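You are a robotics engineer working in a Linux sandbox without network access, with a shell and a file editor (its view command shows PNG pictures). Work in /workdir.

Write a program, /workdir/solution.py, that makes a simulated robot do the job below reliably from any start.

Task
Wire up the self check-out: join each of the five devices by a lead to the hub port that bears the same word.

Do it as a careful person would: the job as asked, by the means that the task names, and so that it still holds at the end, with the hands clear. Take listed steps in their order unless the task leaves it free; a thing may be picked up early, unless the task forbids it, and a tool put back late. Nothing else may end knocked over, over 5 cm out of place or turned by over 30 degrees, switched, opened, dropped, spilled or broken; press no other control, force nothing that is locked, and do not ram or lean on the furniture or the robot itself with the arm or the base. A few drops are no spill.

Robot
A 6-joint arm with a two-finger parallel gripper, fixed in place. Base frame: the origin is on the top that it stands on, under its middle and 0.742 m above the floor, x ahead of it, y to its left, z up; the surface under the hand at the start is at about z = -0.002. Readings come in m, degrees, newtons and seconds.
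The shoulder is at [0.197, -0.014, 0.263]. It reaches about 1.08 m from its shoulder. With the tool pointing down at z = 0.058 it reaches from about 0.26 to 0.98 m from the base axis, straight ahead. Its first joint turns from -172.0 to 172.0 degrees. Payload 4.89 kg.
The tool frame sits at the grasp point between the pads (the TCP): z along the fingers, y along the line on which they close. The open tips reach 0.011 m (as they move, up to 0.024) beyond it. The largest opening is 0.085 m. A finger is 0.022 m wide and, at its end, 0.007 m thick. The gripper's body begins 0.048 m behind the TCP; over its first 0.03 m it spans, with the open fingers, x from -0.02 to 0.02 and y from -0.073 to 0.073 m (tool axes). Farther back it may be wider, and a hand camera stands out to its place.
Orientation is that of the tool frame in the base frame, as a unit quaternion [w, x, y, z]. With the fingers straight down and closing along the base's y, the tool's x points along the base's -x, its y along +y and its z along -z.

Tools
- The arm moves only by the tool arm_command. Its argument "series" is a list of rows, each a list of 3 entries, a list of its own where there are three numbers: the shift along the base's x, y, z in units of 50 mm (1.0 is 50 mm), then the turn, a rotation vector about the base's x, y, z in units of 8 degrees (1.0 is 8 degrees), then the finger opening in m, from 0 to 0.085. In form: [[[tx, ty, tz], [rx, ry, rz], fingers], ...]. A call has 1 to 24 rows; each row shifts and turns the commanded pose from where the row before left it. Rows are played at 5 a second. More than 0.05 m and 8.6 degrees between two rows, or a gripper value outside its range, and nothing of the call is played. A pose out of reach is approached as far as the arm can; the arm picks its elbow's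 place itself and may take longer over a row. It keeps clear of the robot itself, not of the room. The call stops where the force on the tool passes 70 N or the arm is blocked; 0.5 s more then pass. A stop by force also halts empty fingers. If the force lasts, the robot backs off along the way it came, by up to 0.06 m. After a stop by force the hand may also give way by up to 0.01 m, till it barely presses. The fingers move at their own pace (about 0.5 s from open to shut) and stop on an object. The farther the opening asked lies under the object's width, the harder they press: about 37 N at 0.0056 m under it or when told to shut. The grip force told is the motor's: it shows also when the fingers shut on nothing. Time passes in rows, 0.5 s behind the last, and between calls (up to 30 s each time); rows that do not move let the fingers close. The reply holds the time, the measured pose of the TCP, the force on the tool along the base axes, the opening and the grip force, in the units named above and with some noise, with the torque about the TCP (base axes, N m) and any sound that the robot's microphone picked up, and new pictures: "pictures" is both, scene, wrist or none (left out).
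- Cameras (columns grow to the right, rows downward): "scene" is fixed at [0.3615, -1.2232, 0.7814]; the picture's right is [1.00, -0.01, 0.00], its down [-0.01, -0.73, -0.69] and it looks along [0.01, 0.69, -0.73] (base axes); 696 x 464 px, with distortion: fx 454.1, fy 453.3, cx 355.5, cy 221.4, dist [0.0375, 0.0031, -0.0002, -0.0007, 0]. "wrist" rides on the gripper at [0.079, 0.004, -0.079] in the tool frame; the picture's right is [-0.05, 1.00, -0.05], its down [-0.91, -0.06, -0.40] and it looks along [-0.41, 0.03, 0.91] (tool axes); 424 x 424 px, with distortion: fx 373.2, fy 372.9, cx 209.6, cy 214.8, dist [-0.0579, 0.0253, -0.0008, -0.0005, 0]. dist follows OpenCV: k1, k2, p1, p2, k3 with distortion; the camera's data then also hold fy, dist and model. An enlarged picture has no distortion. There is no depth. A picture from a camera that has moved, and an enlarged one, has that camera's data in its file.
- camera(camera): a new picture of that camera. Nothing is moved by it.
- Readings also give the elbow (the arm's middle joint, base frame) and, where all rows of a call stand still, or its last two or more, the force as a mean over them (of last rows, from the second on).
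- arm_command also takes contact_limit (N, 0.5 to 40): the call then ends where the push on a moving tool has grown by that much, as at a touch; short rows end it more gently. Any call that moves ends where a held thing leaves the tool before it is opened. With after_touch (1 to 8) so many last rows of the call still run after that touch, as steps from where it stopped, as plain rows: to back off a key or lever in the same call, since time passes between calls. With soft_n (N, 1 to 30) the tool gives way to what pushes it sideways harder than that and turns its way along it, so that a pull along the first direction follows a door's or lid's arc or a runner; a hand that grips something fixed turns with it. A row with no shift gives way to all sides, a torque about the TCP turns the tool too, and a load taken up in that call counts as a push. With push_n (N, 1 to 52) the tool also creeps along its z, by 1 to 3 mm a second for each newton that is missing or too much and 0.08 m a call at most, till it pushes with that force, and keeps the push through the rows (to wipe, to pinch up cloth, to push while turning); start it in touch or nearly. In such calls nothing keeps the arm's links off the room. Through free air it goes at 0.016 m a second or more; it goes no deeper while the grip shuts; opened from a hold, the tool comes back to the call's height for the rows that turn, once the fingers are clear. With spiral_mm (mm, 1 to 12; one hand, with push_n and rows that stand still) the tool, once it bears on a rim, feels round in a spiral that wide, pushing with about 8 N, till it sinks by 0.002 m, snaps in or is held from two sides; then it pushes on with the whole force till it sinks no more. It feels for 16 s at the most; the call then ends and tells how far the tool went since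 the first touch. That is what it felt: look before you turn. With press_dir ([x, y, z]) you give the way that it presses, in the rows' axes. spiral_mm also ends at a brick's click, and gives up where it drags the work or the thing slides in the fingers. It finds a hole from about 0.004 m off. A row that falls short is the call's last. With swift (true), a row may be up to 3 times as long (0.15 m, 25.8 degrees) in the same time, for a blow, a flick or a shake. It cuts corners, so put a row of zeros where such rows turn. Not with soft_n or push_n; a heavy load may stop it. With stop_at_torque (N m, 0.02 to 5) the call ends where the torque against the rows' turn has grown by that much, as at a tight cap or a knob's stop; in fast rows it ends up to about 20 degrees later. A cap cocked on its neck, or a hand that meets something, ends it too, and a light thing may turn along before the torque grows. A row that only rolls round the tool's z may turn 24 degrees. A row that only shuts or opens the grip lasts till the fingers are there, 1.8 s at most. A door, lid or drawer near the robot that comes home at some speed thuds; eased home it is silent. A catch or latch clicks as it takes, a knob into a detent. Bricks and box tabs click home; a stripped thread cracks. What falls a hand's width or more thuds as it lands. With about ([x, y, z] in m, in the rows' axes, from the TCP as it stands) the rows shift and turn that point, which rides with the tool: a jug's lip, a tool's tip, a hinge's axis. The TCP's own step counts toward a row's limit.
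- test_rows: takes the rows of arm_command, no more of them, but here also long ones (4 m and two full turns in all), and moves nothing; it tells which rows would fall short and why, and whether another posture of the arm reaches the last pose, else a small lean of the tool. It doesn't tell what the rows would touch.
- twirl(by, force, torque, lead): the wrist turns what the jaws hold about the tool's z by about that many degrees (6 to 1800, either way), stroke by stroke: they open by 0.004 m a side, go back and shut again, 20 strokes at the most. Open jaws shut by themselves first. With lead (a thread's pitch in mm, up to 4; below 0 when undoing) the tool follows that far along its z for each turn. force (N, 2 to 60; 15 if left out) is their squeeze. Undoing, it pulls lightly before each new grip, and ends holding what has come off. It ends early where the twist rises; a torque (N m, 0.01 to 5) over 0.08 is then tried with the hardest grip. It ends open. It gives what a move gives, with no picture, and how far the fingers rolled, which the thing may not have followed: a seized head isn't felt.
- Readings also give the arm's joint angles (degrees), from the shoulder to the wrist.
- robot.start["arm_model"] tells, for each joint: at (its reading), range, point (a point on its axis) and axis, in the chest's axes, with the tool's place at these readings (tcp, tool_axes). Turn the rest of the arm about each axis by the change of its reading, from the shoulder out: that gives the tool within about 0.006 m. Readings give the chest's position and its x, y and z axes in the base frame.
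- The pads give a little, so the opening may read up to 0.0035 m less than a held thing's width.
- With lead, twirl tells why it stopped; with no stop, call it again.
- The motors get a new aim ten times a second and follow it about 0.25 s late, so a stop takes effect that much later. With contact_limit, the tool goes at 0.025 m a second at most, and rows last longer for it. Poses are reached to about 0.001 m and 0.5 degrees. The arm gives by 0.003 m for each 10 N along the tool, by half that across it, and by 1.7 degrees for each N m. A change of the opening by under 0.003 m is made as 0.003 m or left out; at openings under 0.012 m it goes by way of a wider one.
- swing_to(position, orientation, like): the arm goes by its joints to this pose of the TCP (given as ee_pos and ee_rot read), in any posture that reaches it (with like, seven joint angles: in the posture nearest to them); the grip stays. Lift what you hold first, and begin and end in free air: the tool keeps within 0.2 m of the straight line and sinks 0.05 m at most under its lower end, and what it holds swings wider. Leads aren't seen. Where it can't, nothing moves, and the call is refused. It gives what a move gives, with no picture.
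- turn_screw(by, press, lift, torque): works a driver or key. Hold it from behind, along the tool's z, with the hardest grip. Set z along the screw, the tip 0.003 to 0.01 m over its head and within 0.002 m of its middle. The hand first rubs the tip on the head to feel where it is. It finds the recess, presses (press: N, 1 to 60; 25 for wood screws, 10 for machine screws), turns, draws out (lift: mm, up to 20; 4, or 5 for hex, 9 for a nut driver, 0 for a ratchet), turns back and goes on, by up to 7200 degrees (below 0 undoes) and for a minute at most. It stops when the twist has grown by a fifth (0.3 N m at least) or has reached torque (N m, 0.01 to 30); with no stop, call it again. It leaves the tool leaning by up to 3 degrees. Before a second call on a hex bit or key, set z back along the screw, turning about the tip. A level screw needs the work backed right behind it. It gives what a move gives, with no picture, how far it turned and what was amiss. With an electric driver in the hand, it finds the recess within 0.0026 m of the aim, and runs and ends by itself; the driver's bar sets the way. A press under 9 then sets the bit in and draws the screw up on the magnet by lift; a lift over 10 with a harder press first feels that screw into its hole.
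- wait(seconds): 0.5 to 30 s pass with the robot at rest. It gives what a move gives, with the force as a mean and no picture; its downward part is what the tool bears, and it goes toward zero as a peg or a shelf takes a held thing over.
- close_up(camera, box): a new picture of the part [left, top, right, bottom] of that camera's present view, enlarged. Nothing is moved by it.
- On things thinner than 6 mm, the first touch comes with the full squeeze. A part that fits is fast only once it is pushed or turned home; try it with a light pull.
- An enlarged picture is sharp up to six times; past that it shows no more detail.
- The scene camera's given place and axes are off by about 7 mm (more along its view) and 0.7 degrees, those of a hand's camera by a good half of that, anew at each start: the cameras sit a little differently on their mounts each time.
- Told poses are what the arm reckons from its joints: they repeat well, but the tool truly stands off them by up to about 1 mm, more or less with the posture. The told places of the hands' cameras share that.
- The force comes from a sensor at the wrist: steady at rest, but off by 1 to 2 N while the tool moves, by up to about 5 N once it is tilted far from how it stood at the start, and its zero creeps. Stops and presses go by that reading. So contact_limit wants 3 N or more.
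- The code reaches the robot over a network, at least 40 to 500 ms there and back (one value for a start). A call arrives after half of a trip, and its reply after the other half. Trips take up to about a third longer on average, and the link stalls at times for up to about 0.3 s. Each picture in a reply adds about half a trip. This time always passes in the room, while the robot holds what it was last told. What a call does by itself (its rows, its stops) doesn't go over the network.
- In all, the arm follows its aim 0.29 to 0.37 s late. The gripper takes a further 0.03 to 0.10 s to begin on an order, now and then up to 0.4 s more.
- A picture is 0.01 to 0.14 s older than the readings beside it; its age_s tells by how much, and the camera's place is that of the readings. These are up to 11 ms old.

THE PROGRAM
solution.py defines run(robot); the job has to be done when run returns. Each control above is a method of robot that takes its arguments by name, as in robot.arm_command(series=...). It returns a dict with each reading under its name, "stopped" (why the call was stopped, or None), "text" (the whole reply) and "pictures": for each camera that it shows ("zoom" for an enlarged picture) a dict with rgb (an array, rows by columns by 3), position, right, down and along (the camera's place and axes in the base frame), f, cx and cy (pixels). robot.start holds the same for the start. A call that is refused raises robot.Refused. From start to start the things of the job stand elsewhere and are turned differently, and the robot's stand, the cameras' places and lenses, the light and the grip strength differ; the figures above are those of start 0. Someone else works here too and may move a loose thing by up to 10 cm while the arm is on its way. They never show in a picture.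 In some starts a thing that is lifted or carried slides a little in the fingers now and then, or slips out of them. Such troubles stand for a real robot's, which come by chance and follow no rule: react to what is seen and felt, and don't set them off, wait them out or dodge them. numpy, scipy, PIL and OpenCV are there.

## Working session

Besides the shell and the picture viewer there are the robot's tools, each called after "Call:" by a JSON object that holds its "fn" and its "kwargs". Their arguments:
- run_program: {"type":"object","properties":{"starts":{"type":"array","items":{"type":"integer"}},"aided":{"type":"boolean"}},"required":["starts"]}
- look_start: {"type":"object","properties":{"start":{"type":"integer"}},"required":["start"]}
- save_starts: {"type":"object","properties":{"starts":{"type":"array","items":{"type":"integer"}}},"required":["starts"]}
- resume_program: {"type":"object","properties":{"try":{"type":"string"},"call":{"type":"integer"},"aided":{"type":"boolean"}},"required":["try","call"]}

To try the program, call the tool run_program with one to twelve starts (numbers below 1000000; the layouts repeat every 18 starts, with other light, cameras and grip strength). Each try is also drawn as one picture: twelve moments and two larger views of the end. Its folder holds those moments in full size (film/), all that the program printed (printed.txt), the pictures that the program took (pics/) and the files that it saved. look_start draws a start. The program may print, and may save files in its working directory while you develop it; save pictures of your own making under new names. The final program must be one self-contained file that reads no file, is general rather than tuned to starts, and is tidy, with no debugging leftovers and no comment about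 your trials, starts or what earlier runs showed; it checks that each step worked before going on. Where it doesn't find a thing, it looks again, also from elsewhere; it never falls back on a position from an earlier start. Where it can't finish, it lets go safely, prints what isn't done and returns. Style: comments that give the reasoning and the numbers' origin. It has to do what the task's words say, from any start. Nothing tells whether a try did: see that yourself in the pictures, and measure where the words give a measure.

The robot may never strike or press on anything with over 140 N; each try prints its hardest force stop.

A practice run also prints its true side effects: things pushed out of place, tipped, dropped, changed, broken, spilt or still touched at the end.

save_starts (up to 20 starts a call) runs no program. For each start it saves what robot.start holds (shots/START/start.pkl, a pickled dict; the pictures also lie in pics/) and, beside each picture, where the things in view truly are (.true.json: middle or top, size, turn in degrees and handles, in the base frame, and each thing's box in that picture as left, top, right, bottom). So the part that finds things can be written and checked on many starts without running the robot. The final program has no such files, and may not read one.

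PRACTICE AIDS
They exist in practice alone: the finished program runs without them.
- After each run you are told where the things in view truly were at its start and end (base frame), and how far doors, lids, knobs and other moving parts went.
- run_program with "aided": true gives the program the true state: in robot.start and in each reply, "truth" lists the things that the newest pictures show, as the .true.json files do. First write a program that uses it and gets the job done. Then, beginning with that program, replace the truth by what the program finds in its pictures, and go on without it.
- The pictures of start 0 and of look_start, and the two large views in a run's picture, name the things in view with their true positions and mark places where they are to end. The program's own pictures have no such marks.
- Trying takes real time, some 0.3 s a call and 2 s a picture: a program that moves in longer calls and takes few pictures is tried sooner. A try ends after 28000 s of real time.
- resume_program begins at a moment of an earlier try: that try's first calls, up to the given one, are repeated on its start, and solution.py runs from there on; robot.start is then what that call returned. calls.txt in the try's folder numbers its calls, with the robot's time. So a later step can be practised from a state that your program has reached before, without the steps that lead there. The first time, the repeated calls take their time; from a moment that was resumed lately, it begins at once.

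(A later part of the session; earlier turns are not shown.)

View /workdir/v/a.png

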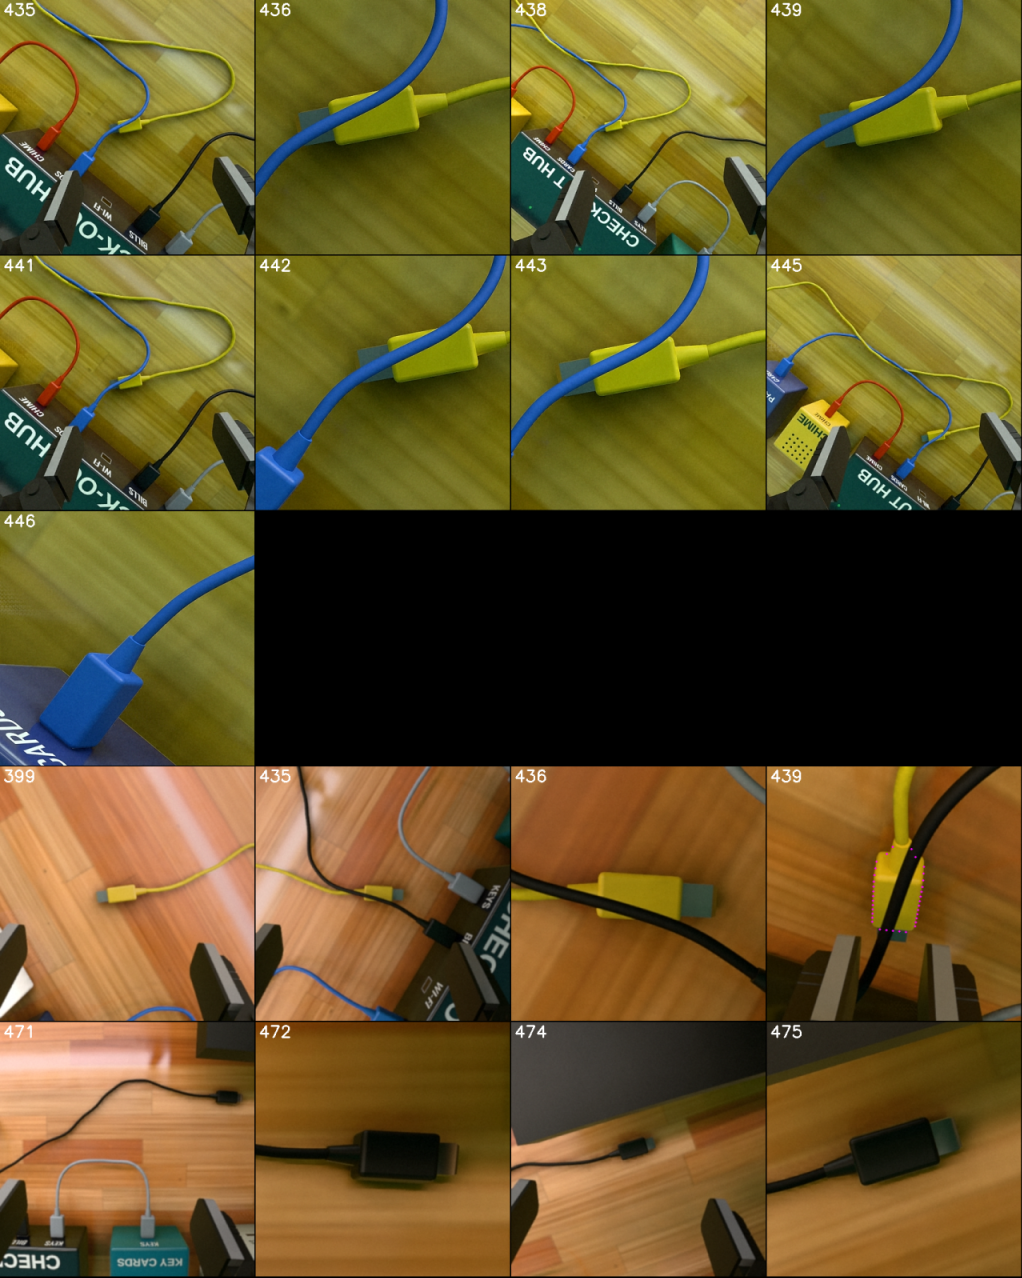

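```bash
cd /workdir && wc -l src/*.py && cat src/a_head.py src/b_arm.py
```

```text
  128 src/a_head.py
  334 src/b_arm.py
   70 src/c_hub.py
   88 src/d_cal.py
  165 src/e_ports.py
  199 src/f_plugs.py
  238 src/g_grasp.py
  180 src/h_handle.py
  189 src/i_main.py
 1591 total
import copy
import itertools
from collections import namedtuple

import cv2
import numpy as np
from scipy import ndimage, optimize, spatial
from scipy.spatial.transform import Rotation

UP = np.array([0.0, 0.0, 1.0])
MM = 0.001


# ---------------------------------------------------------------- geometry

def unit(v):
    v = np.asarray(v, float)
    return v / np.linalg.norm(v, axis=-1, keepdims=True)


def turn(axis, degrees):
    """Rotation matrix of so many degrees about an axis."""
    return Rotation.from_rotvec(unit(axis) * np.radians(degrees)).as_matrix()


def from_rotvec(v):
    return Rotation.from_rotvec(v).as_matrix()


def to_rotvec(rot):
    return Rotation.from_matrix(rot).as_rotvec()


def angle_between(a, b):
    return np.degrees(np.arccos(np.clip(unit(a) @ unit(b), -1, 1)))


class Pose:
    """A frame: its origin p and its axes, the columns of R."""

    def __init__(self, p=(0, 0, 0), rot=np.eye(3)):
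        self.p, self.R = np.array(p, float), np.array(rot, float)

    def __matmul__(self, other):
        return Pose(self.p + self.R @ other.p, self.R @ other.R)

    def inverse(self):
        return Pose(-self.R.T @ self.p, self.R.T)

    def out(self, points):
        """Points given in this frame, told in its parent frame."""
        return np.asarray(points, float) @ self.R.T + self.p

    def into(self, points):
        """Points given in the parent frame, told in this one."""
        return (np.asarray(points, float) - self.p) @ self.R

    def shifted(self, by):
        return Pose(self.p + by, self.R)


def level_pose(p, heading):
    """A frame with z up whose x points along the heading (degrees)."""
    return Pose(p, turn(UP, heading))


def heading_of(direction):
    return np.degrees(np.arctan2(direction[1], direction[0]))


def pose_of(reply):
    w, x, y, z = reply["ee_rot"]
    return Pose(reply["ee_pos"], Rotation.from_quat([x, y, z, w]).as_matrix())


def grid(frame, first, second, axes=(0, 1)):
    """Base-frame points of a grid laid along two axes of a frame."""
    return (frame.p + np.asarray(first)[:, None, None] * frame.R[:, axes[0]]
            + np.asarray(second)[None, :, None] * frame.R[:, axes[1]])


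class View:
    """A picture with the camera that took it."""

    def __init__(self, picture, correction=Pose()):
        self.rgb = picture["rgb"].astype(np.float32)
        self.focal = np.array([picture["f"], picture.get("fy", picture["f"])])
        self.centre = np.array([picture["cx"], picture["cy"]])
        self.dist = np.array(picture.get("dist", np.zeros(5)), float)
        axes = np.column_stack([picture[k] for k in ("right", "down", "along")])
        self.told = Pose(picture["position"], Rotation.from_matrix(axes).as_matrix())
        self.pose = self.told @ correction
        self.fingers = np.zeros(self.rgb.shape[:2], np.uint8)

    def project(self, points):
        """Pixels (column, row) of points; far outside for those not in front of the lens."""
        local = self.pose.into(points)
        depth = np.maximum(local[..., 2], 1e-6)
        x, y = local[..., 0] / depth, local[..., 1] / depth
        k1, k2, p1, p2, k3 = self.dist
        r2 = np.minimum(x * x + y * y, 1.2)     # the lens model holds inside the picture only
        gain = 1 + r2 * (k1 + r2 * (k2 + r2 * k3))
        x, y = np.clip(x, -9, 9), np.clip(y, -9, 9)
        bent = np.stack([x * gain + 2 * p1 * x * y + p2 * (r2 + 2 * x * x),
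                         y * gain + 2 * p2 * x * y + p1 * (r2 + 2 * y * y)], -1)
        return bent * self.focal + self.centre

    def local_rays(self, pixels):
        """Unit directions of pixels in the camera's own frame."""
        flat = (np.reshape(pixels, (-1, 1, 2)) - self.centre) / self.focal
        flat = cv2.undistortPoints(flat, np.eye(3), self.dist)[:, 0]
        return unit(np.column_stack([flat, np.ones(len(flat))]))

    def shows(self, points, margin=0):
        pixels = self.project(points)
        size = np.array(self.rgb.shape[1::-1])
        return np.all((pixels >= margin) & (pixels <= size - 1 - margin), -1)

    def sees(self, points):
        """Which of a 2-D array of points are in the picture and not where the fingers are."""
        return self.shows(points, 3) & (self.sample(points, self.fingers) == 0)

    def sample(self, points, image=None):
        """The picture (or an image made from it) at a 2-D array of points."""
        return cv2.remap(self.rgb if image is None else image,
                         self.project(points).astype(np.float32), None,
                         cv2.INTER_LINEAR, borderMode=cv2.BORDER_REPLICATE)


# ---------------------------------------------------------------- the arm

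OPEN = 0.085
TIP = 0.024             # how far the nearly shut fingers reach beyond the TCP
LEAD_ROOM = 0.04        # the empty hand travels at least this far over the table, clear of the leads
PAD_HALF = 0.011        # half a finger's width
DOWN = np.diag([-1.0, 1.0, -1.0])       # the tool in a level frame: fingers down, closing along y, the camera behind


class Trouble(Exception):
    """A step did not work."""


def box_distance(points, low, high):
    """Distance of points from an axis-parallel box, below zero inside it."""
    beyond = np.maximum(np.asarray(low) - points, points - np.asarray(high))
    return np.linalg.norm(np.maximum(beyond, 0), axis=-1) + np.minimum(beyond.max(-1), 0)


def device_boxes(right, left):
    """Boxes that hold any of the devices: one for the housing, one for aerials or paper farther back."""
    return [((0, right, -1), (0.2, left, 0.1)), ((0.045, right + 0.015, -1), (0.2, left - 0.015, 0.17))]


def hand_outline(opening):
    """Balls (x, y, z, radius in the tool frame) at the corners of the hand. The pads may come 4 mm nearer than the rest."""
    gap = opening / 2
    corners = [(PAD_HALF, gap + 0.007, TIP, -0.004), (0.014, gap + 0.028, -0.018, 0), (0.02, gap + 0.01, -0.035, 0),
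               (0.008, 0.068, -0.065, 0.005)]
    balls = [(a * x, b * y, z, r) for x, y, z, r in corners for a in (-1, 1) for b in (-1, 1)]
    balls += [(-0.054, y, z, 0) for y in (-0.018, 0.018) for z in (-0.083, -0.122)]
    return np.array(balls + [(0.086, 0, -0.097, 0.025), (0, 0, -0.125, 0.04), (0, 0, -0.18, 0.042)])


class Kinematics:
    """Closed-form joint angles of the arm, elbow up, and its clearance.

    The wrist has two postures: it sets the hand off from the forearm's end outward (1) or inward (-1).
    """

    def __init__(self, start):
        model = start["arm_model"]
        point = np.array(model["point"]) + start["chest position"]
        across = np.array(model["axis"][1])
        self.pivot = point[0]
        self.upper_side, self.fore_side, self.wrist_side = (point[[1, 3, 5]] - point[0]) @ across
        self.upper = np.linalg.norm(np.cross(point[3] - point[1], across))
        self.fore = np.linalg.norm(point[4] - point[3])
        self.wrist, self.hand = np.abs(np.array(model["axis"][5:]) @ np.subtract(model["tcp"], model["point"][5]))
        self.ranges = np.delete(np.array(model["range"]), 2, 0)
        self.posture = 1
        self.table = 0.0
        self.row = None         # frame at the foot of the housings' fronts: x into them, y along them to the left
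        self.housings = device_boxes(-0.55, 0.55)

    def in_posture(self, posture):
        other = copy.copy(self)
        other.posture = posture
        return other

    def solve(self, p, rot):
        """For n tool poses: the joint angles, the degrees left to the nearest limit, the links as balls."""
        z = rot[:, :, 2]
        centre = p - self.hand * z - self.pivot
        radius = np.hypot(centre[:, 0], centre[:, 1])
        swing = np.arctan2(centre[:, 1], centre[:, 0]) - np.arcsin(np.minimum(self.wrist_side / radius, 1))
        ahead = np.stack([np.cos(swing), np.sin(swing), 0 * swing], -1)
        across = np.cross(UP, ahead)
        sideways = np.sum(z * across, -1)
        outward = unit(np.cross(z, across))
        axis = self.posture * outward
        end = centre - self.wrist * axis
        out, high = np.sum(end * ahead, -1), end[:, 2]
        cosine = (out ** 2 + high ** 2 - self.upper ** 2 - self.fore ** 2) / (2 * self.upper * self.fore)
        bend = np.arccos(np.clip(cosine, -1, 1))
        lift = np.arctan2(out, high) - np.arctan2(self.fore * np.sin(bend), self.upper + self.fore * np.cos(bend))
        nod = lift + bend + np.arctan2(outward[:, 2], np.sum(outward * ahead, -1)) - np.pi * (self.posture < 0)
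        roll = np.arctan2(np.sum(rot[:, :, 1] * axis, -1), -np.sum(rot[:, :, 0] * axis, -1))
        joints = np.degrees(np.stack([swing, lift, bend, nod, self.posture * np.arccos(sideways), roll], -1))
        spare = np.minimum(joints - self.ranges[:, 0], self.ranges[:, 1] - joints).min(-1)
        # Near its three singular postures the arm follows badly: those count as limits too.
        spare = np.min([spare, joints[:, 2] - 12, 70 - np.abs(np.abs(joints[:, 4]) - 90),
                        (radius - self.wrist_side - 0.03) * 500], 0)

        elbow = self.upper * (np.sin(lift)[:, None] * ahead + np.cos(lift)[:, None] * UP)
        forearm_end = end + (self.fore_side - self.wrist_side) * across
        forearm_start = elbow + self.fore_side * across
        upper_arm = [self.upper_side * across + k * elbow for k in np.linspace(0, 1, 7)]
        forearm = [forearm_start + k * (forearm_end - forearm_start) for k in np.linspace(0, 1, 7)]
        return joints, spare, np.stack(upper_arm + forearm + [end, centre], 1) + self.pivot

    def forward(self, joints):
        """Tool places and axes for n sets of joint angles."""
        swing, lift, bend, nod, tilt, roll = np.radians(joints).T[..., None]
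        ahead = np.hstack([np.cos(swing), np.sin(swing), 0 * swing])
        across = np.cross(UP, ahead)

        def leaning(angle):
            return np.sin(angle) * ahead + np.cos(angle) * UP
        axis = leaning(lift + bend - nod + np.pi / 2)
        z = np.sin(tilt) * np.cross(across, axis) + np.cos(tilt) * across
        x = -np.cos(roll) * axis - np.sin(roll) * np.cross(z, axis)
        p = (self.pivot + self.wrist_side * across + self.upper * leaning(lift) + self.fore * leaning(lift + bend)
             + self.wrist * axis + self.hand * z)
        return p, np.stack([x, np.cross(z, x), z], -1)

    def joint_way(self, start, goal):
        """Tool poses, each one row from the last, while all joints turn evenly."""
        count = 1
        while True:
            p, rot = self.forward(np.linspace(start, goal, count + 1))
            spins = np.linalg.norm(to_rotvec(rot[1:] @ rot[:-1].swapaxes(1, 2)), axis=1)
            longest = max(np.linalg.norm(np.diff(p, axis=0), axis=1).max() / 0.048, np.degrees(spins.max()) / 8.3,
                          np.abs(goal - start).max() / count / 12)
            if longest <= 1:
                return [Pose(*pair) for pair in zip(p[1:], rot[1:])]
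            count = int(count * longest) + 1

    def check(self, poses, opening, working=False):
        """For each pose: the joint angles, the spare degrees, and the spare room (below zero is too near).

        A travelling hand keeps 20 mm from the room and stays over the leads. A working one may come within 4 mm.
        """
        p, rot = np.array([pose.p for pose in poses]), np.array([pose.R for pose in poses])
        joints, spare, links = self.solve(p, rot)
        outline = hand_outline(opening)
        hand = p[:, None] + np.einsum("nij,kj->nki", rot, outline[:, :3])
        balls = np.concatenate([hand, links[:, 7:]], 1)

        room = [balls[..., 2] - self.table - (0 if working else LEAD_ROOM)]
        if self.row is not None:
            local = self.row.into(balls)
            room += [box_distance(local, *box) for box in self.housings] + [0.27 - local[..., 0]]     # and the wall
        room = np.min(room, 0) - np.concatenate([outline[:, 3], [0.065] * 9]) - (0.004 if working else 0.02)

        # The robot's own parts, as large as test_rows shows that it takes them, and 8 mm more.
        stand = np.min([box_distance(balls, (-0.14, -0.215, -1), (0.153, 0.14, 0.105)),         # its plate
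                        np.linalg.norm(balls[..., :2] - (-0.1, -0.146), axis=-1) - 0.035,       # the post on it
                        box_distance(balls, self.pivot - 0.2 * UP, self.pivot) - 0.07], 0)      # the arm's foot
        stand -= np.concatenate([outline[:, 3], [0.077] * 7, [0.06] * 2])
        limbs = np.linalg.norm(hand[:, :, None] - links[:, None, :14], axis=-1)
        limbs -= outline[:, 3, None] + np.repeat([0.085, 0.043], 7)
        return joints, spare, np.min([room.min(1), stand.min(1) - 0.008, limbs.min((1, 2)) - 0.008], 0)

    def workable(self, poses, opening=0.024):
        """Can the arm work through these poses, without its wrist flipping round between two of them?"""
        joints, spare, room = self.check(poses, opening, working=True)
        return spare.min() > 2 and room.min() > 0 and np.abs(np.diff(joints, axis=0)).max(initial=0) < 60

    def clear_of(self, pose, opening):
        """The nearest pose to a working one from which the hand may travel."""
        shifts = sorted(itertools.product((0, -0.02, -0.04), (0, -0.03, 0.03), (0, 0.02, 0.04, 0.07, 0.1, 0.14)),
                        key=np.linalg.norm)
        poses = [pose.shifted(self.row.R @ by) for by in shifts]
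        _, spare, room = self.check(poses, opening)
        return poses[np.argmax(np.minimum(room, 0) + np.minimum(spare - 2, 0))]


def straight(start, goal, step=0.04, degrees=7.5):
    """Poses along the straight way, without the start."""
    spin = to_rotvec(goal.R @ start.R.T)
    count = int(max(np.linalg.norm(goal.p - start.p) / step, np.degrees(np.linalg.norm(spin)) / degrees)) + 1
    parts = np.arange(1, count + 1)[:, None] / count
    return [Pose(p, rot @ start.R) for p, rot in zip(start.p + parts * (goal.p - start.p), from_rotvec(parts * spin))]


def through(poses, **pace):
    """Poses along straight ways from the first pose through the others."""
    return [pose for a, b in zip(poses, poses[1:]) for pose in straight(a, b, **pace)]


class Arm:
    """Moves the robot and takes its pictures."""

    def __init__(self, robot):
        self.robot = robot
        self.kin = Kinematics(robot.start)
        self.snaps = 0
        self.note(robot.start)
        self.opening = min(self.width, OPEN)
        self.correction = Pose()
        self.lens = View(robot.camera(camera="wrist")["pictures"]["wrist"])
        self.told_mount = self.pose.inverse() @ self.lens.told

    def note(self, reply):
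        self.pose = pose_of(reply)
        self.force = np.array(reply["ft_force"])
        self.width = reply["grip_width"]
        self.snaps += "snap" in reply.get("text", "").partition("heard:")[2]
        self.joints = np.delete(np.array(reply["joint angles"]), 2)
        self.kin.posture = np.sign(self.joints[4])
        return reply

    def order(self, control, **arguments):
        try:
            return self.note(control(**arguments))
        except self.robot.Refused as refusal:
            raise Trouble(f"the robot refuses a move: {refusal}") from refusal

    @property
    def mount(self):
        return self.told_mount @ self.correction

    def play(self, poses, opening=None, **options):
        """Run through the poses, a row for each; ends early where the robot stops."""
        self.opening = self.opening if opening is None else opening
        rows = [[((b.p - a.p) / 0.05).tolist(), (np.degrees(to_rotvec(b.R @ a.R.T)) / 8).tolist(), float(self.opening)]
                for a, b in zip([self.pose] + poses, poses)]
        for first in range(0, len(rows), 24):
            reply = self.order(self.robot.arm_command, series=rows[first:first + 24], **options)
            if reply["stopped"]:
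                break
        return reply

    def line(self, goal, step=0.04, **options):
        return self.play(straight(self.pose, goal, step), **options)

    def shift(self, by, step=0.04, **options):
        return self.line(self.pose.shifted(by), step, **options)

    def grip(self, opening):
        return self.play([self.pose], opening)

    def resting_force(self):
        self.play([self.pose] * 2)
        return self.force

    def settle_at(self, goal):
        """Take out the millimetre by which a long move misses."""
        for _ in range(2):
            if (np.linalg.norm(goal.p - self.pose.p) > 0.25 * MM
                    or np.degrees(np.linalg.norm(to_rotvec(goal.R @ self.pose.R.T))) > 0.25):
                self.line(goal)

    def way_to(self, goal, opening):
        """A clear way for the empty hand, by the joints: direct, else with the shoulder and elbow raised."""
        (here, there), _, at_ends = self.kin.check([self.pose, goal], opening)
        for shoulder, elbow in ((0, 0), (4, 0), (4, 8), (12, 0), (0, 20), (12, 15), (-10, 35), (25, 10), (10, 40)):
            raised = np.array([0, -shoulder, -elbow, -shoulder - elbow, 0, 0])
            for stops in ([here, (here + there) / 2 + raised, there], [here, here + raised, there + raised, there]):
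                way = [pose for pair in zip(stops, stops[1:]) for pose in self.kin.joint_way(*pair)]
                if self.kin.check(way, opening)[2].min() > np.clip(at_ends.min(), -0.004, 0.003) - 0.003:
                    return way
        raise Trouble("no clear way")

    def go_to(self, goal, opening):
        """Travel with the empty hand. Out of tight places and into them it goes straight and slowly."""
        wider = max(opening, self.opening)
        start, end = self.kin.clear_of(self.pose, wider), self.kin.clear_of(goal, opening)
        if np.any(start.p != self.pose.p):
            self.line(start, 0.02)
        way = self.way_to(end, opening) + [end]         # the row that stands still lets the arm come to rest
        if np.any(end.p != goal.p):
            way += straight(end, goal, 0.015) + [goal]
        self.play(way, opening)
        if np.linalg.norm(self.pose.p - goal.p) > 0.006:
            raise Trouble("the arm fell short")

    def set_posture(self, posture):
        """Turn the wrist over if need be, high over the table before the hub, at a pose that both postures reach."""
        if posture != self.kin.posture:
            swing = self.kin.check([self.kin.row @ Pose([-0.1, 0, 0.25], DOWN)], 0)[0][0, 0]
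            pose = Pose(*(part[0] for part in self.kin.forward([[swing, 20, 105, 150, 90, -90]])))
            self.go_to(pose, self.opening)
            joints = self.kin.in_posture(posture).check([pose], 0)[0][0]
            self.order(self.robot.swing_to, position=pose.p.tolist(), like=np.insert(joints, 2, 0).tolist(),
                       orientation=np.roll(Rotation.from_matrix(pose.R).as_quat(), 1).tolist())
            if posture != self.kin.posture:
                raise Trouble("the wrist did not turn over")

    def aim_camera(self, target, stations, rolls=range(0, 360, 20), opening=OPEN):
        """Aim the hand camera at a point, if it can be done. Stations are (offset of the camera from the point, cost)."""
        poses, costs = [], []
        hand = self.mount.inverse()
        spins = [Pose(rot=turn(UP, roll)) @ hand for roll in rolls]
        for offset, cost in stations:
            along = -unit(offset)
            right = unit(np.cross(self.kin.row.R[:, 0] + 0.5 * UP, along))
            camera = Pose(target + offset, np.column_stack([right, np.cross(along, right), along]))
            poses += [camera @ spin for spin in spins]
            costs += [cost] * len(spins)
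        joints, spare, clearance = self.kin.check(poses, opening)
        travel = np.abs(joints - self.joints)
        costs = np.array(costs) + (travel.max(1) + travel.mean(1)) / 200
        downward = np.array([pose.R[2, 2] < -0.3 for pose in poses])
        usable = np.flatnonzero((spare > 4) & (clearance > 0) & downward)
        for index in usable[np.argsort(costs[usable])][:8]:
            try:
                self.go_to(poses[index], opening)
                return True
            except Trouble:
                continue
        return False

    def scene_picture(self):
        return View(self.robot.camera(camera="scene")["pictures"]["scene"])

    def hand_view(self, picture):
        """A picture of the hand camera, with the fingers marked in it."""
        view = View(picture, self.correction)
        tip = np.interp(self.width, (0.02, 0.05, OPEN), (TIP, 0.021, 0.011))
        for side in (-1, 1):
            corners = [(x, side * (self.width / 2 + y), z) for x in (-PAD_HALF, PAD_HALF)
                       for y, z in ((0, tip), (0.007, tip), (0.013, tip - 0.006), (0, -0.03), (0.03, -0.02))]
            cv2.fillConvexPoly(view.fingers, cv2.convexHull(view.project(self.pose.out(corners)).astype(np.int32)), 255)
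        view.fingers = ndimage.maximum_filter(view.fingers, 2 * int(view.focal[0] / 200) + 1)       # 0.6 mm more
        return view

    def picture(self):
        return self.hand_view(self.robot.camera(camera="wrist")["pictures"]["wrist"])

    def close_up(self, target, width):
        """An enlarged picture of about so many metres round a point."""
        self.lens.pose = self.pose @ self.mount
        size = self.lens.rgb.shape[0]
        half = int(np.clip(self.lens.focal[0] * width / 2 / self.lens.pose.into(target)[2], size / 12, size / 2))
        u, v = np.clip(self.lens.project(target), half, size - half).astype(int).tolist()
        reply = self.robot.close_up(camera="wrist", box=[u - half, v - half, u + half, v + half])
        return self.hand_view(reply["pictures"]["zoom"])


def stations(frame, distance, elevation, bearing=0):
    """Camera places round the wanted one; bearing 0 looks along the frame's x. Costs grow with the deviation."""
    def offset(rise, side):
        return frame.R @ turn(UP, side) @ [-np.cos(np.radians(rise)), 0, np.sin(np.radians(rise))]
    wanted = offset(elevation, bearing)
    found = []
    for rise, side, stretch in itertools.product((-30, -20, -10, 0, 10, 20), (0, -15, 15, -30, 30, -60, 60, -90, 90),
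                                                 (1, 0.8, 1.25, 1.6)):
        direction = offset(elevation + rise, bearing + side)
        found.append((direction * distance * stretch, angle_between(direction, wanted) / 15 + 2 * abs(stretch - 1)))
    return found
```

```bash
cd /workdir && cat src/f_plugs.py
```

```text
# ---------------------------------------------------------------- finding the plugs

# Lengths of the metal nose, the body and the strain relief, then the body's width and height, in mm.
PLUG_SIZES = {"usb": (9.0, 28.7, 10.3, 17.4, 10.3),
              "network": (13.0, 28.7, 10.3, 15.4, 12.3),
              "jack": (14.0, 28.7, 10.3, 11.4, 11.4)}
PLUG_ROUNDING = 1.85 * MM
RELIEF_RADII = (3.9 * MM, 2.65 * MM)

# For each colour of lead: its plugs' kind, and the ranges of hue (degrees), saturation and
# brightness (as a part of the table's) that it takes on in any light.
LEADS = {"grey": ("usb", (-60, 300), (0, 0.38), (0.42, 2.2)),
         "red": ("jack", (-18, 23), (0.55, 1), (0.45, 2)),
         "blue": ("network", (188, 232), (0.42, 1), (0.4, 2)),
         "black": ("usb", (-60, 300), (0, 1), (0, 0.42)),
         "yellow": ("network", (32, 76), (0.5, 1), (0.65, 3))}
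WOOD = ((15, 75), (0.25, 1), (0.15, 1))


def in_ranges(rgb, ranges, bright):
    hue, saturation, value = np.moveaxis(cv2.cvtColor(rgb, cv2.COLOR_RGB2HSV), -1, 0)
    values = ((hue + 60) % 360 - 60, saturation, value / bright)
    return np.all([(low <= v) & (v <= high) for v, (low, high) in zip(values, ranges)], 0)


class Lead:
    """A lead's looks and the shape of its plugs. A plug's frame lies where nose and body meet, x along the nose."""

    def __init__(self, name, scale):
        self.name = name
        self.kind, *self.colour = LEADS[name]
        self.nose, self.body, self.relief, self.width, self.height = np.array(PLUG_SIZES[self.kind]) * MM * scale
        self.middle = np.array([-self.body / 2, 0, 0])
        self.half = np.array([self.body, self.width, self.height]) / 2
        self.radii = np.array(RELIEF_RADII) * scale

    def has_colour(self, rgb, view):
        wood = view.rgb[in_ranges(view.rgb, WOOD, 255) & (view.fingers == 0)].max(-1)
        # The camera's own exposure brings a table to about 150; that and the wood itself are trusted alike.
        return in_ranges(rgb, self.colour, np.sqrt(150 * np.percentile(np.append(wood, 150), 70)))

    def apart(self, plug, others):
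        """How far a plug's middle is from the nearest of some others'."""
        return min((np.linalg.norm(plug.out(self.middle) - other.out(self.middle)) for other in others if other), default=1)

    def shows_at(self, plug, view):
        """Has a good part of the top of a plug with this frame the lead's colour?"""
        top = grid(plug @ Pose(self.middle + self.half * UP), *np.outer(self.half[:2], np.linspace(-0.7, 0.7, 7)))
        return self.has_colour(view.sample(top), view).mean() > 0.3

    def outline(self, eye):
        """The plug's outline as seen from a point of its own frame: points, directions along it, outward normals."""
        core, stretches = self.half - PLUG_ROUNDING, []
        for axis, sides in itertools.product(range(3), itertools.product((-1, 1), repeat=2)):
            corner = np.insert(sides, axis, 0)
            if np.sum(corner * (eye - self.middle) > core) == 1:        # just one of the edge's faces shows
                along = np.eye(3)[axis]
                normal = unit(np.cross(along, self.middle + corner * core - eye))
                normal *= np.sign(normal @ corner)
                count = round(core[axis] / (1.3 * MM))
                stretches += [(self.middle + (corner + k * along) * core + PLUG_ROUNDING * normal, along, normal)
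                              for k in (2 * np.arange(count) + 1) / count - 1]
        on_body = len(stretches)
        along = np.array([1.0, 0, 0])
        for side, k in itertools.product((-1, 1), (0.13, 0.37, 0.61, 0.85)):
            normal = side * unit(np.cross(along, eye))
            stretches.append((np.interp(k, (0, 1), self.radii) * normal - (self.body + k * self.relief) * along,
                              along, normal))
        points, along, normals = np.swapaxes(stretches, 0, 1)

        # Where the body and the relief overlap in the picture, no edge shows.
        sight = points[:, None] + unit(points - eye)[:, None] * np.arange(-25, 25, 1.5)[:, None] * MM
        over_body = box_distance(sight, self.middle - self.half, self.middle + self.half).min(1) < 0.5 * MM
        over_relief = box_distance(sight, (-self.body - 2 * self.relief, 0, 0), (-self.body, 0, 0)).min(1) < self.radii[0]
        shown = ~np.concatenate([over_relief[:on_body], over_body[on_body:]])
        return points[shown], along[shown], normals[shown]


def shades(rgb):
    """Colours on a scale where light and shade count for less than hue."""
    colour = np.log(rgb + 25)
    return colour - 0.4 * colour.mean(-1, keepdims=True)


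def plug_guesses(view, lead, spot, radius, row, count):
    """Frames of the likeliest plugs lying round a spot: even patches of their colour and size, unlike their rim."""
    span = np.arange(-radius - 0.03, radius + 0.03, MM)
    plane = grid(Pose([spot[0], spot[1], row.p[2] + lead.height / 2]), span, span)
    rgb = cv2.GaussianBlur(view.sample(plane), (0, 0), 0.8)
    likely = ndimage.minimum_filter(lead.has_colour(rgb, view), 4) & ndimage.minimum_filter(view.sees(plane), 15)
    at = np.argwhere((likely & (row.into(plane)[..., 0] < 0))[30:-30:2, 30:-30:2]) * 2 + 30
    if not len(at):
        return []
    colour, cells = shades(rgb).reshape(-1, 3), at @ (len(span), 1)
    inner, outer = lead.width / MM / 2 - 3.5, lead.width / MM / 2 + 4.5
    # Probes in mm from the body's middle: on the body and the relief; beside both, and on the nose.
    inside = [(x, y) for x in (-10, 0, 10) for y in (-inner, inner)] + [(-18, 0), (-22, 0)]
    outside = [(x, side * y) for x, y in ((-9, outer), (0, outer), (9, outer), (-21, 7), (20, 3)) for side in (-1, 1)]
    headings, scores = np.arange(0, 360, 10), []
    for heading in headings:
        steps = np.round(np.array(inside + outside) @ turn(UP, heading)[:2, :2].T).astype(int) @ (len(span), 1)
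        probes = colour[steps[:, None] + cells]
        flanks = probes[0:6:2].mean(0), probes[1:6:2].mean(0)       # one of them may be a side in the shade
        unlike = np.min([np.linalg.norm(probes - flank, axis=-1) for flank in flanks], 0)
        spread = unlike[:len(inside)].mean(0) + 0.1
        scores.append(np.mean(np.log(unlike[len(inside):] + 0.02), 0) - np.log(spread))
    best, which, guesses = np.max(scores, 0), np.argmax(scores, 0), []
    while len(guesses) < count and best.max() > -0.3:
        k = best.argmax()
        guesses.append(level_pose(plane[tuple(at[k])], headings[which[k]]) @ Pose(-lead.middle))
        best[np.linalg.norm(at - at[k], axis=1) < 14] = -np.inf
    return guesses


def edge_profiles(view, lead, plug, within):
    """How much like the plug's edge the picture is at offsets from each bit of the outline, and how the bits move.

    That edge is a sharp step, from a colour that is common just inside the outline to one common outside it.
    """
    points, along, normals = lead.outline(plug.into(view.pose.p))
    seen = view.sees(plug.out(points)[None])[0]
    points, along, normals = points[seen], along[seen], normals[seen]
    pixel = np.linalg.norm(plug.p - view.pose.p) / view.focal[0]
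    reach = int(2 * within / pixel) + 5
    offsets = np.arange(-reach, reach + 1) * pixel / 2
    strength = np.zeros((0, len(offsets) - 6))
    if seen.any():
        across = points[:, None] + np.append(offsets, np.array([-3, -1.5, 1.5, 4]) * MM)[:, None] * normals[:, None]
        colour = shades(np.mean([view.sample(plug.out(across + k * MM * along[:, None]))
                                 for k in np.linspace(-1, 1, 5)], 0))
        colour, inner, outer = np.split(colour, (-4, -2), 1)
        like_inner, like_outer = (((spatial.distance.cdist(colour.reshape(-1, 3), common.reshape(-1, 3), "sqeuclidean")
                                    + 0.05 ** 2) ** -2).sum(1).reshape(colour.shape[:2]) for common in (inner, outer))
        inward = like_inner / (like_inner + like_outer)
        step = np.linalg.norm(colour[:, 5:-1] - colour[:, 1:-5], axis=-1)
        sharp = step / (ndimage.maximum_filter1d(step, 7, axis=1) + 0.05)       # 0.05: about the step that grain and noise make
        strength = sharp * np.sqrt(np.maximum(inward[:, :-6] - inward[:, 6:], 0))
    return offsets[3:-3], strength, np.hstack([normals, np.cross(points - lead.middle, normals)]), points


def moved_plug(lead, plug, change):
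    """The plug shifted along, and turned (radians) about, its own axes through its middle."""
    return plug @ Pose(lead.middle + change[:3], from_rotvec(change[3:])) @ Pose(-lead.middle)


def rating(lead, points, strengths):
    """How well an outline shows, 0 to 1. Relief, back, sides and front count alike, the worst of them most."""
    part = np.digitize(points[:, 0], (-lead.body - 0.5 * MM, -lead.body + PLUG_ROUNDING, -PLUG_ROUNDING))
    fits = [strengths[part == k].mean(0) for k in np.unique(part)]
    return (np.mean(fits, 0) + np.min(fits, 0)) / 2 if len(fits) >= 2 else np.zeros(strengths.shape[1:])


def fit_quality(view, lead, plug):
    _, strength, _, points = edge_profiles(view, lead, plug, 0.4 * MM)
    return rating(lead, points, strength.max(1))


def fit_plug(views, lead, guess, doubt, within=3 * MM):
    """Draw the plug's outline onto the edges in some pictures. Gives its frame and how well it fits.

    The doubt tells how far off the guess may be: mm along and degrees about the plug's own axes.
    """
    doubt = np.array(doubt) * np.repeat([MM, np.radians(1)], 3)
    change, plug = np.zeros(6), guess
    for blur in np.geomspace(within / 2, 0.25 * MM, 7):
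        normal, pull = np.eye(6), -change
        for view in views:
            offsets, strength, moves, _ = edge_profiles(view, lead, plug, 3 * blur)
            weights = strength ** 4 * np.exp(-0.5 * (offsets / blur) ** 2) + 1e-9
            trust = weights.max(1, initial=0) / blur ** 2
            moves = moves * doubt
            normal += moves.T * trust @ moves
            pull += moves.T * trust @ (weights @ offsets / weights.sum(1))
        change = change + np.linalg.solve(normal, pull)
        plug = moved_plug(lead, guess, change * doubt)
    return plug, np.mean([fit_quality(view, lead, plug) for view in views])


def search_plug(view, lead, guess, doubt):
    """Fit a plug that may be farther off: first try a lattice of frames, out to twice the doubt."""
    changes = np.array(list(itertools.product(*[np.linspace(-2 * d, 2 * d, 17) if d >= 1 else [0] for d in doubt])))
    changes *= np.repeat([MM, np.radians(1)], 3)
    offsets, strength, moves, points = edge_profiles(view, lead, guess, 9 * MM)
    mesh = 0.5 * MM / (offsets[1] - offsets[0])         # edges are made as broad as the lattice's mesh
    strength = ndimage.gaussian_filter1d(ndimage.maximum_filter1d(strength, 2 * int(mesh) + 1), mesh / 2)
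    strengths = [np.interp(changes @ move, offsets, profile, 0, 0) for move, profile in zip(moves, strength)]
    best = rating(lead, points, np.reshape(strengths, (-1, len(changes)))).argmax()
    return fit_plug([view], lead, moved_plug(lead, guess, changes[best]), doubt, 2 * MM)


def fit_lying(view, lead, guess):
    """Fit a plug that lies flat on the table, whichever way round it points."""
    doubt = (4, 2, 0, 0, 0, 8)
    first = search_plug(view, lead, guess, doubt)
    # A nose that mirrors the plug's own colour draws the outline forward, so one try starts from farther back.
    others = (Pose([-5 * MM, 0, 0]), level_pose(2 * lead.middle, 180), level_pose(2 * lead.middle + [6 * MM, 0, 0], 180))
    return max([first] + [search_plug(view, lead, first[0] @ other, doubt) for other in others], key=lambda fit: fit[1])
```

```bash
cd /workdir && cat src/g_grasp.py
```

```text
# ---------------------------------------------------------------- choosing a grip

HOVER = 0.052           # the hand comes down on a plug from so high, and lifts it as far: over the plugs in the ports
SKIM = 0.009            # a plug that lies under another is first drawn out at this height, over the cords on the table
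MOST_TRIES = 6          # at one plug, before the others get their turn
STAND_OFF = 0.012       # a carried plug's nose keeps so far from the housings


def side_grip(lead, lean, back=0, roll=0, skew=0):
    """The tool's frame in that of a lying plug. The hand leans back, rolls aside and is turned by so many degrees.

    The pads end 1 mm over the plug's underside and 4.5 mm behind its shoulder, which has to meet the housing,
    or so many mm farther back.
    """
    rot = turn(UP, skew) @ turn((1, 0, 0), roll) @ turn((0, 1, 0), -lean) @ DOWN
    low = PAD_HALF * abs(rot[2, 0]) + (lead.width / 2 + 0.009) * abs(rot[2, 1])
    tip = [-(4.5 + back) * MM - PAD_HALF * abs(rot[0, 0]), 0, 1 * MM - lead.height / 2 + low]
    return Pose(tip - TIP * rot[:, 2], rot)


def corner_grip(lean, back, roll):
    """The same for a plug that stands out of a port, taken across two opposite edges."""
    rot = turn((1, 0, 0), roll) @ turn((0, 1, 0), -lean) @ DOWN
    return Pose([-(18 + back) * MM, 0, 0] - 0.013 * rot[:, 2], rot)


def finger_points(opening):
    """Points all over the two fingers, in the tool frame. They are 7 mm thick at the tip, then 13 mm and more."""
    section = [(0, 24), (3.5, 24), (7, 24), (7, 21), (10, 18), (13, 18), (13, 12), (13, 5), (15, -3), (20, -10),
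               (28, -18), (0, 18), (0, 12), (0, 5), (0, -3), (0, -10)]
    return np.array([(x, side * (opening / 2 + y * MM), z * MM)
                     for x in np.linspace(-PAD_HALF, PAD_HALF, 7) for side in (-1, 1) for y, z in section])


def distance_from_plug(points, lead, plug, cord=0):
    """How near some points come to a plug, with so much of its cord straight behind it."""
    local = plug.into(points)
    nose = np.array(PORT_SIZES[lead.kind]) / 2
    return np.min([box_distance(local, lead.middle - lead.half, lead.middle + lead.half),
                   box_distance(local, (0, *-nose), (lead.nose, *nose)),
                   box_distance(local, (-lead.body - lead.relief - cord, 0, 0), (-lead.body, 0, 0)) - lead.radii.mean()])


def fits_port(kin, lead, port, grip):
    """Can the arm bring a plug in this grip into the port with this frame, with 2 mm to spare on each side?"""
    return kin.workable([port @ Pose([x, y, 0]) @ grip for x in (-lead.nose - STAND_OFF, 0) for y in (-2 * MM, 2 * MM)])


def carrying_way(row, lead, plug, goal, grip, sidestep=(0, 0)):
    """Tool poses that take a plug up, away from the housings, and across to over a goal."""
    def raised(frame, most_x):
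        x, _, z = row.into(frame.p)
        return frame.shifted(row.R @ [min(0, most_x - x), 0, HOVER + lead.height / 2 - z])
    limit, frames = -lead.nose - STAND_OFF, [plug]
    if any(sidestep):
        frames += [plug.shifted(SKIM * UP), plug.shifted(row.R @ [*sidestep, SKIM])]
    frames += [raised(frames[-1], 0), raised(frames[-1], limit), raised(goal, limit)]
    return through([frame @ grip for frame in frames], step=0.02, degrees=5)


# Grips as (lean, back, roll, skew), the best first. A lean of 25 degrees keeps the hand well off the housings.
SQUARE_GRIPS = sorted(itertools.product(range(0, 50, 5), (0, 3, 6, 10)), key=lambda g: abs(g[0] - 25) / 20 + g[1] / 8)
CORNER_GRIPS = sorted(itertools.product(range(0, 50, 5), (0, 3, 7), (-30, 30)), key=lambda g: abs(g[0] - 20) / 20 + g[1] / 8)
# Good enough to lay a plug down elsewhere. From 26 mm back the pads pinch the strain relief, which takes more skew.
ROUGH_GRIPS = sorted(((lean, back, roll, skew + flip) for lean, back, roll, skew, flip in itertools.product(
    range(-40, 45, 5), (-6, 0, 12, 26), (0, -8, 8, -15, 15), (0, -15, 15, -40, 40), (0, 180))
    if (roll == 0 if back == 26 else abs(skew) < 20)),
    key=lambda g: abs(g[0]) / 50 + abs(g[1]) / 20 + abs(g[2]) / 9 + abs((g[3] + 90) % 180 - 90) / 25 + (g[3] > 90))

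SIDESTEPS = sorted(itertools.product((0, -0.03, -0.06, -0.09), (0, -0.012, 0.012, -0.03, 0.03)), key=np.linalg.norm)

Plan = namedtuple("Plan", "end posture grip opening sidestep resting_place")


class End:
    """One end of a lead: its port, where its plug was last seen lying, and how the arm can get it in.

    A port too near for the outward wrist is served with the inward one. Where the arm reaches a port only with
    the hand rolled aside, the plug is first stood in the lead's port on the hub, to be taken anew from there.
    """

    def __init__(self, kin, lead, port, hub_port):
        self.lead, self.port, self.first_port = lead, port, port
        self.name = f"the {lead.name} lead at {'the hub' if port is hub_port else 'its device'}"
        self.plug, self.seated, self.regrip = None, False, None
        self.tries, self.looks, self.failed_grips = 0, 0, []
        for self.posture in (1, -1):
            self.grips = self.fitting_grips(kin.in_posture(self.posture))
            if self.grips:
                return
        self.posture, self.first_port = 1, hub_port
        for grip in itertools.starmap(corner_grip, CORNER_GRIPS):
            if fits_port(kin, lead, port, grip) and fits_port(kin, lead, hub_port, grip):
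                self.regrip, self.grips = grip, self.fitting_grips(kin)
                return

    def fitting_grips(self, kin):
        grips = (side_grip(self.lead, *choice) for choice in SQUARE_GRIPS)
        return [grip for grip in grips if fits_port(kin, self.lead, self.first_port, grip)]

    def untried_first(self, grips):
        """The grips in their order, but those last that put the hand about where it was when a try failed."""
        return sorted(grips, key=lambda grip: sum(np.linalg.norm(grip.out(-0.05 * UP) - failed.out(-0.05 * UP)) < 0.012
                                                  for failed in self.failed_grips))

    def would_cover(self, plug):
        """Would this end, once in its port, hang over a lying plug and keep the fingers from it?"""
        x, y, _ = self.port.into(plug.out([(0, 0, 0), (-0.03, 0, 0)])).T
        return np.any((x > -0.06) & (np.abs(y) < 0.03))


class Planner:
    """Chooses the end to go on with, and how to take its plug."""

    def __init__(self, kin, ends):
        self.kin, self.ends = kin, ends
        self.cord_maps = []

    def note_cords(self, view):
        """Mark the cords in a picture: they differ from the median around them twice as much as wood grain does."""
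        rgb = cv2.GaussianBlur(view.rgb, (0, 0), 1)
        around = cv2.medianBlur(rgb.astype(np.uint8), 25).astype(np.float32)
        self.cord_maps.append((view, (np.linalg.norm(shades(rgb) - shades(around), axis=-1) > 0.25).astype(np.float32)))

    def cords_at(self, place):
        """What part of the table round a plug's place is taken by cords. One cord across it makes about 0.12."""
        patch = grid(place, np.arange(-0.045, 0.02, 2 * MM), np.arange(-0.018, 0.019, 2 * MM))
        return max((view.sample(patch, cords).mean() for view, cords in self.cord_maps if view.sees(patch).all()), default=0.06)

    def room_around(self, end, points):
        """How far points keep from the other plugs, be they lying or in their ports."""
        others = [other for other in self.ends if other is not end and (other.seated or other.plug)]
        return min((distance_from_plug(points, other.lead, other.plug or other.port) for other in others), default=1)

    def opening_for(self, kin, end, plug, grip):
        """An opening with which the hand can come down on a plug, if there is one.

        The narrowest leaves no room for a cord between finger and plug. After a failure a wider one has its turn.
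        """
        way = [(plug @ grip).shifted(z * UP) for z in (0, 0.005, HOVER / 2, HOVER)]
        if kin.workable(way, end.lead.width):
            for more in (9, 6, 3.5, 13) if len(end.failed_grips) % 2 else (3.5, 6, 9, 13):
                opening = end.lead.width + more * MM
                fingers = np.vstack([pose.out(finger_points(opening)) for pose in way])
                if (distance_from_plug(fingers, end.lead, plug) > 1.5 * MM and self.room_around(end, fingers) > 0
                        and kin.workable(way, opening)):
                    return opening
        return None

    def sidestep_for(self, end, plug, grip):
        """How far back and aside a taken plug has to go, to rise past the plugs in the ports and their cords' stiff ends."""
        lead, row = end.lead, self.kin.row
        above = [other for other in self.ends if other.seated and np.linalg.norm(other.port.p - plug.p) < 0.14]
        held = grid(plug, np.linspace(-lead.body - lead.relief, lead.nose, 9), np.linspace(-1, 1, 3) * lead.width / 2)
        fingers = (plug @ grip).out(finger_points(lead.width))
        for step in SIDESTEPS:
            out = row.R @ [*step, SKIM]
            drawn = fingers + np.linspace(SKIM * UP, out, 12)[:, None]
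            rising = [points.reshape(-1, 3) + np.linspace(out, out + (HOVER - SKIM) * UP, 9)[:, None]
                      for points in (held, fingers)]
            if all(distance_from_plug(points, other.lead, other.port, cord) > spare for other in above
                   for points, cord, spare in ((rising[0], 0.035, 2 * MM), (rising[1], 0, 0), (drawn, 0, 0))):
                return step
        return -0.06, 0

    def straight_in(self, end, plug):
        """The plan that brings a plug from where it lies into its port, if there is one."""
        kin = self.kin.in_posture(end.posture)
        for grip in end.untried_first(end.grips):
            opening = self.opening_for(kin, end, plug, grip)
            if opening:
                step = self.sidestep_for(end, plug, grip)
                if kin.workable(carrying_way(kin.row, end.lead, plug, end.first_port, grip, step)):
                    return Plan(end, end.posture, grip, opening, step, None)
        return None

    def resting_places(self, end, springback):
        """Free places from which a plug can be brought straight in, bare and near ones first.

        Its cord stays lying from about 0.13 m behind it, and turns it back by some part once it is let go.
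        """
        row, lead, plug = self.kin.row, end.lead, end.plug
        places = [row @ level_pose([x, row.into(plug.p)[1] + y, lead.height / 2], heading) for x, y, heading in
                  itertools.product((-0.04, -0.07, -0.1, -0.13), np.arange(-0.24, 0.25, 0.02), (0, -25, 25))]

        def swing(place):
            return springback * np.radians(heading_of(-place.into(plug.out([-0.13, 0, 0]))))
        places.sort(key=lambda place: np.linalg.norm(place.p - plug.p) + np.linalg.norm(place.p - end.port.p) / 2
                    + abs(swing(place)) / 20 + self.cords_at(place))
        for place in places:
            if (np.linalg.norm(place.p - plug.p) > 0.02
                    and self.room_around(end, place.out(np.outer(np.linspace(-0.05, 0.01, 7), (1, 0, 0)))) > 0.028
                    and not any(other.would_cover(place) for other in self.ends if other is not end)
                    and all(self.straight_in(end, moved_plug(lead, place, [-0.004, y, 0, 0, 0, swing(place) + twist]))
                            for y, twist in itertools.product((-0.008, 0.008), (-0.15, 0.15)))):
                yield place

    def laying_aside(self, end):
        """The plan that lays an awkward plug down at a better place, if there is one."""
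        grips = end.untried_first(side_grip(end.lead, *choice) for choice in ROUGH_GRIPS)
        for springback in (0.7, 0):
            places = list(itertools.islice(self.resting_places(end, springback), 25))
            for posture, grip in itertools.product((1, -1), grips) if places else ():
                kin = self.kin.in_posture(posture)
                opening = self.opening_for(kin, end, end.plug, grip)
                if opening:
                    step = self.sidestep_for(end, end.plug, grip)
                    for place in places:
                        if kin.workable(carrying_way(kin.row, end.lead, end.plug, place, grip, step) + [place @ grip], opening):
                            return Plan(end, posture, grip, opening, step, place)
        return None

    def choose(self, patient, favourite=None):
        """The next plan. No plug goes in over one that still lies there, if that can be helped.

        Ends that go by way of the hub come first: they need that port empty, and the ports beside it.
        """
        needed = [end.first_port.p for end in self.ends if end.regrip and not end.seated and patient]
        lying = [end for end in self.ends if end.plug and end.grips and end.tries < MOST_TRIES
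                 and not any(np.linalg.norm(end.port.p - port) < 0.06 for port in needed)
                 and not any(other.seated and other.port is end.first_port for other in self.ends)]
        options = []
        for end in lying:
            plan, cost = self.straight_in(end, end.plug), end.tries - (end is favourite) - 8 * (end.regrip is not None)
            beneath = [other for other in lying if other is not end and end.would_cover(other.plug)]
            if plan:
                crowded = self.room_around(end, (end.plug @ plan.grip).out(finger_points(plan.opening))) < 4 * MM
                options.append((cost + (crowded or any(plan.sidestep)) + 20 * bool(beneath), plan))
                options += [(cost + 5 + other.tries, other) for other in beneath]
            else:
                options.append((cost + 3, end))
        for _, option in sorted(options, key=lambda pair: pair[0]):
            plan = option if isinstance(option, Plan) else self.laying_aside(option)
            if plan:
                return plan
        return None
```

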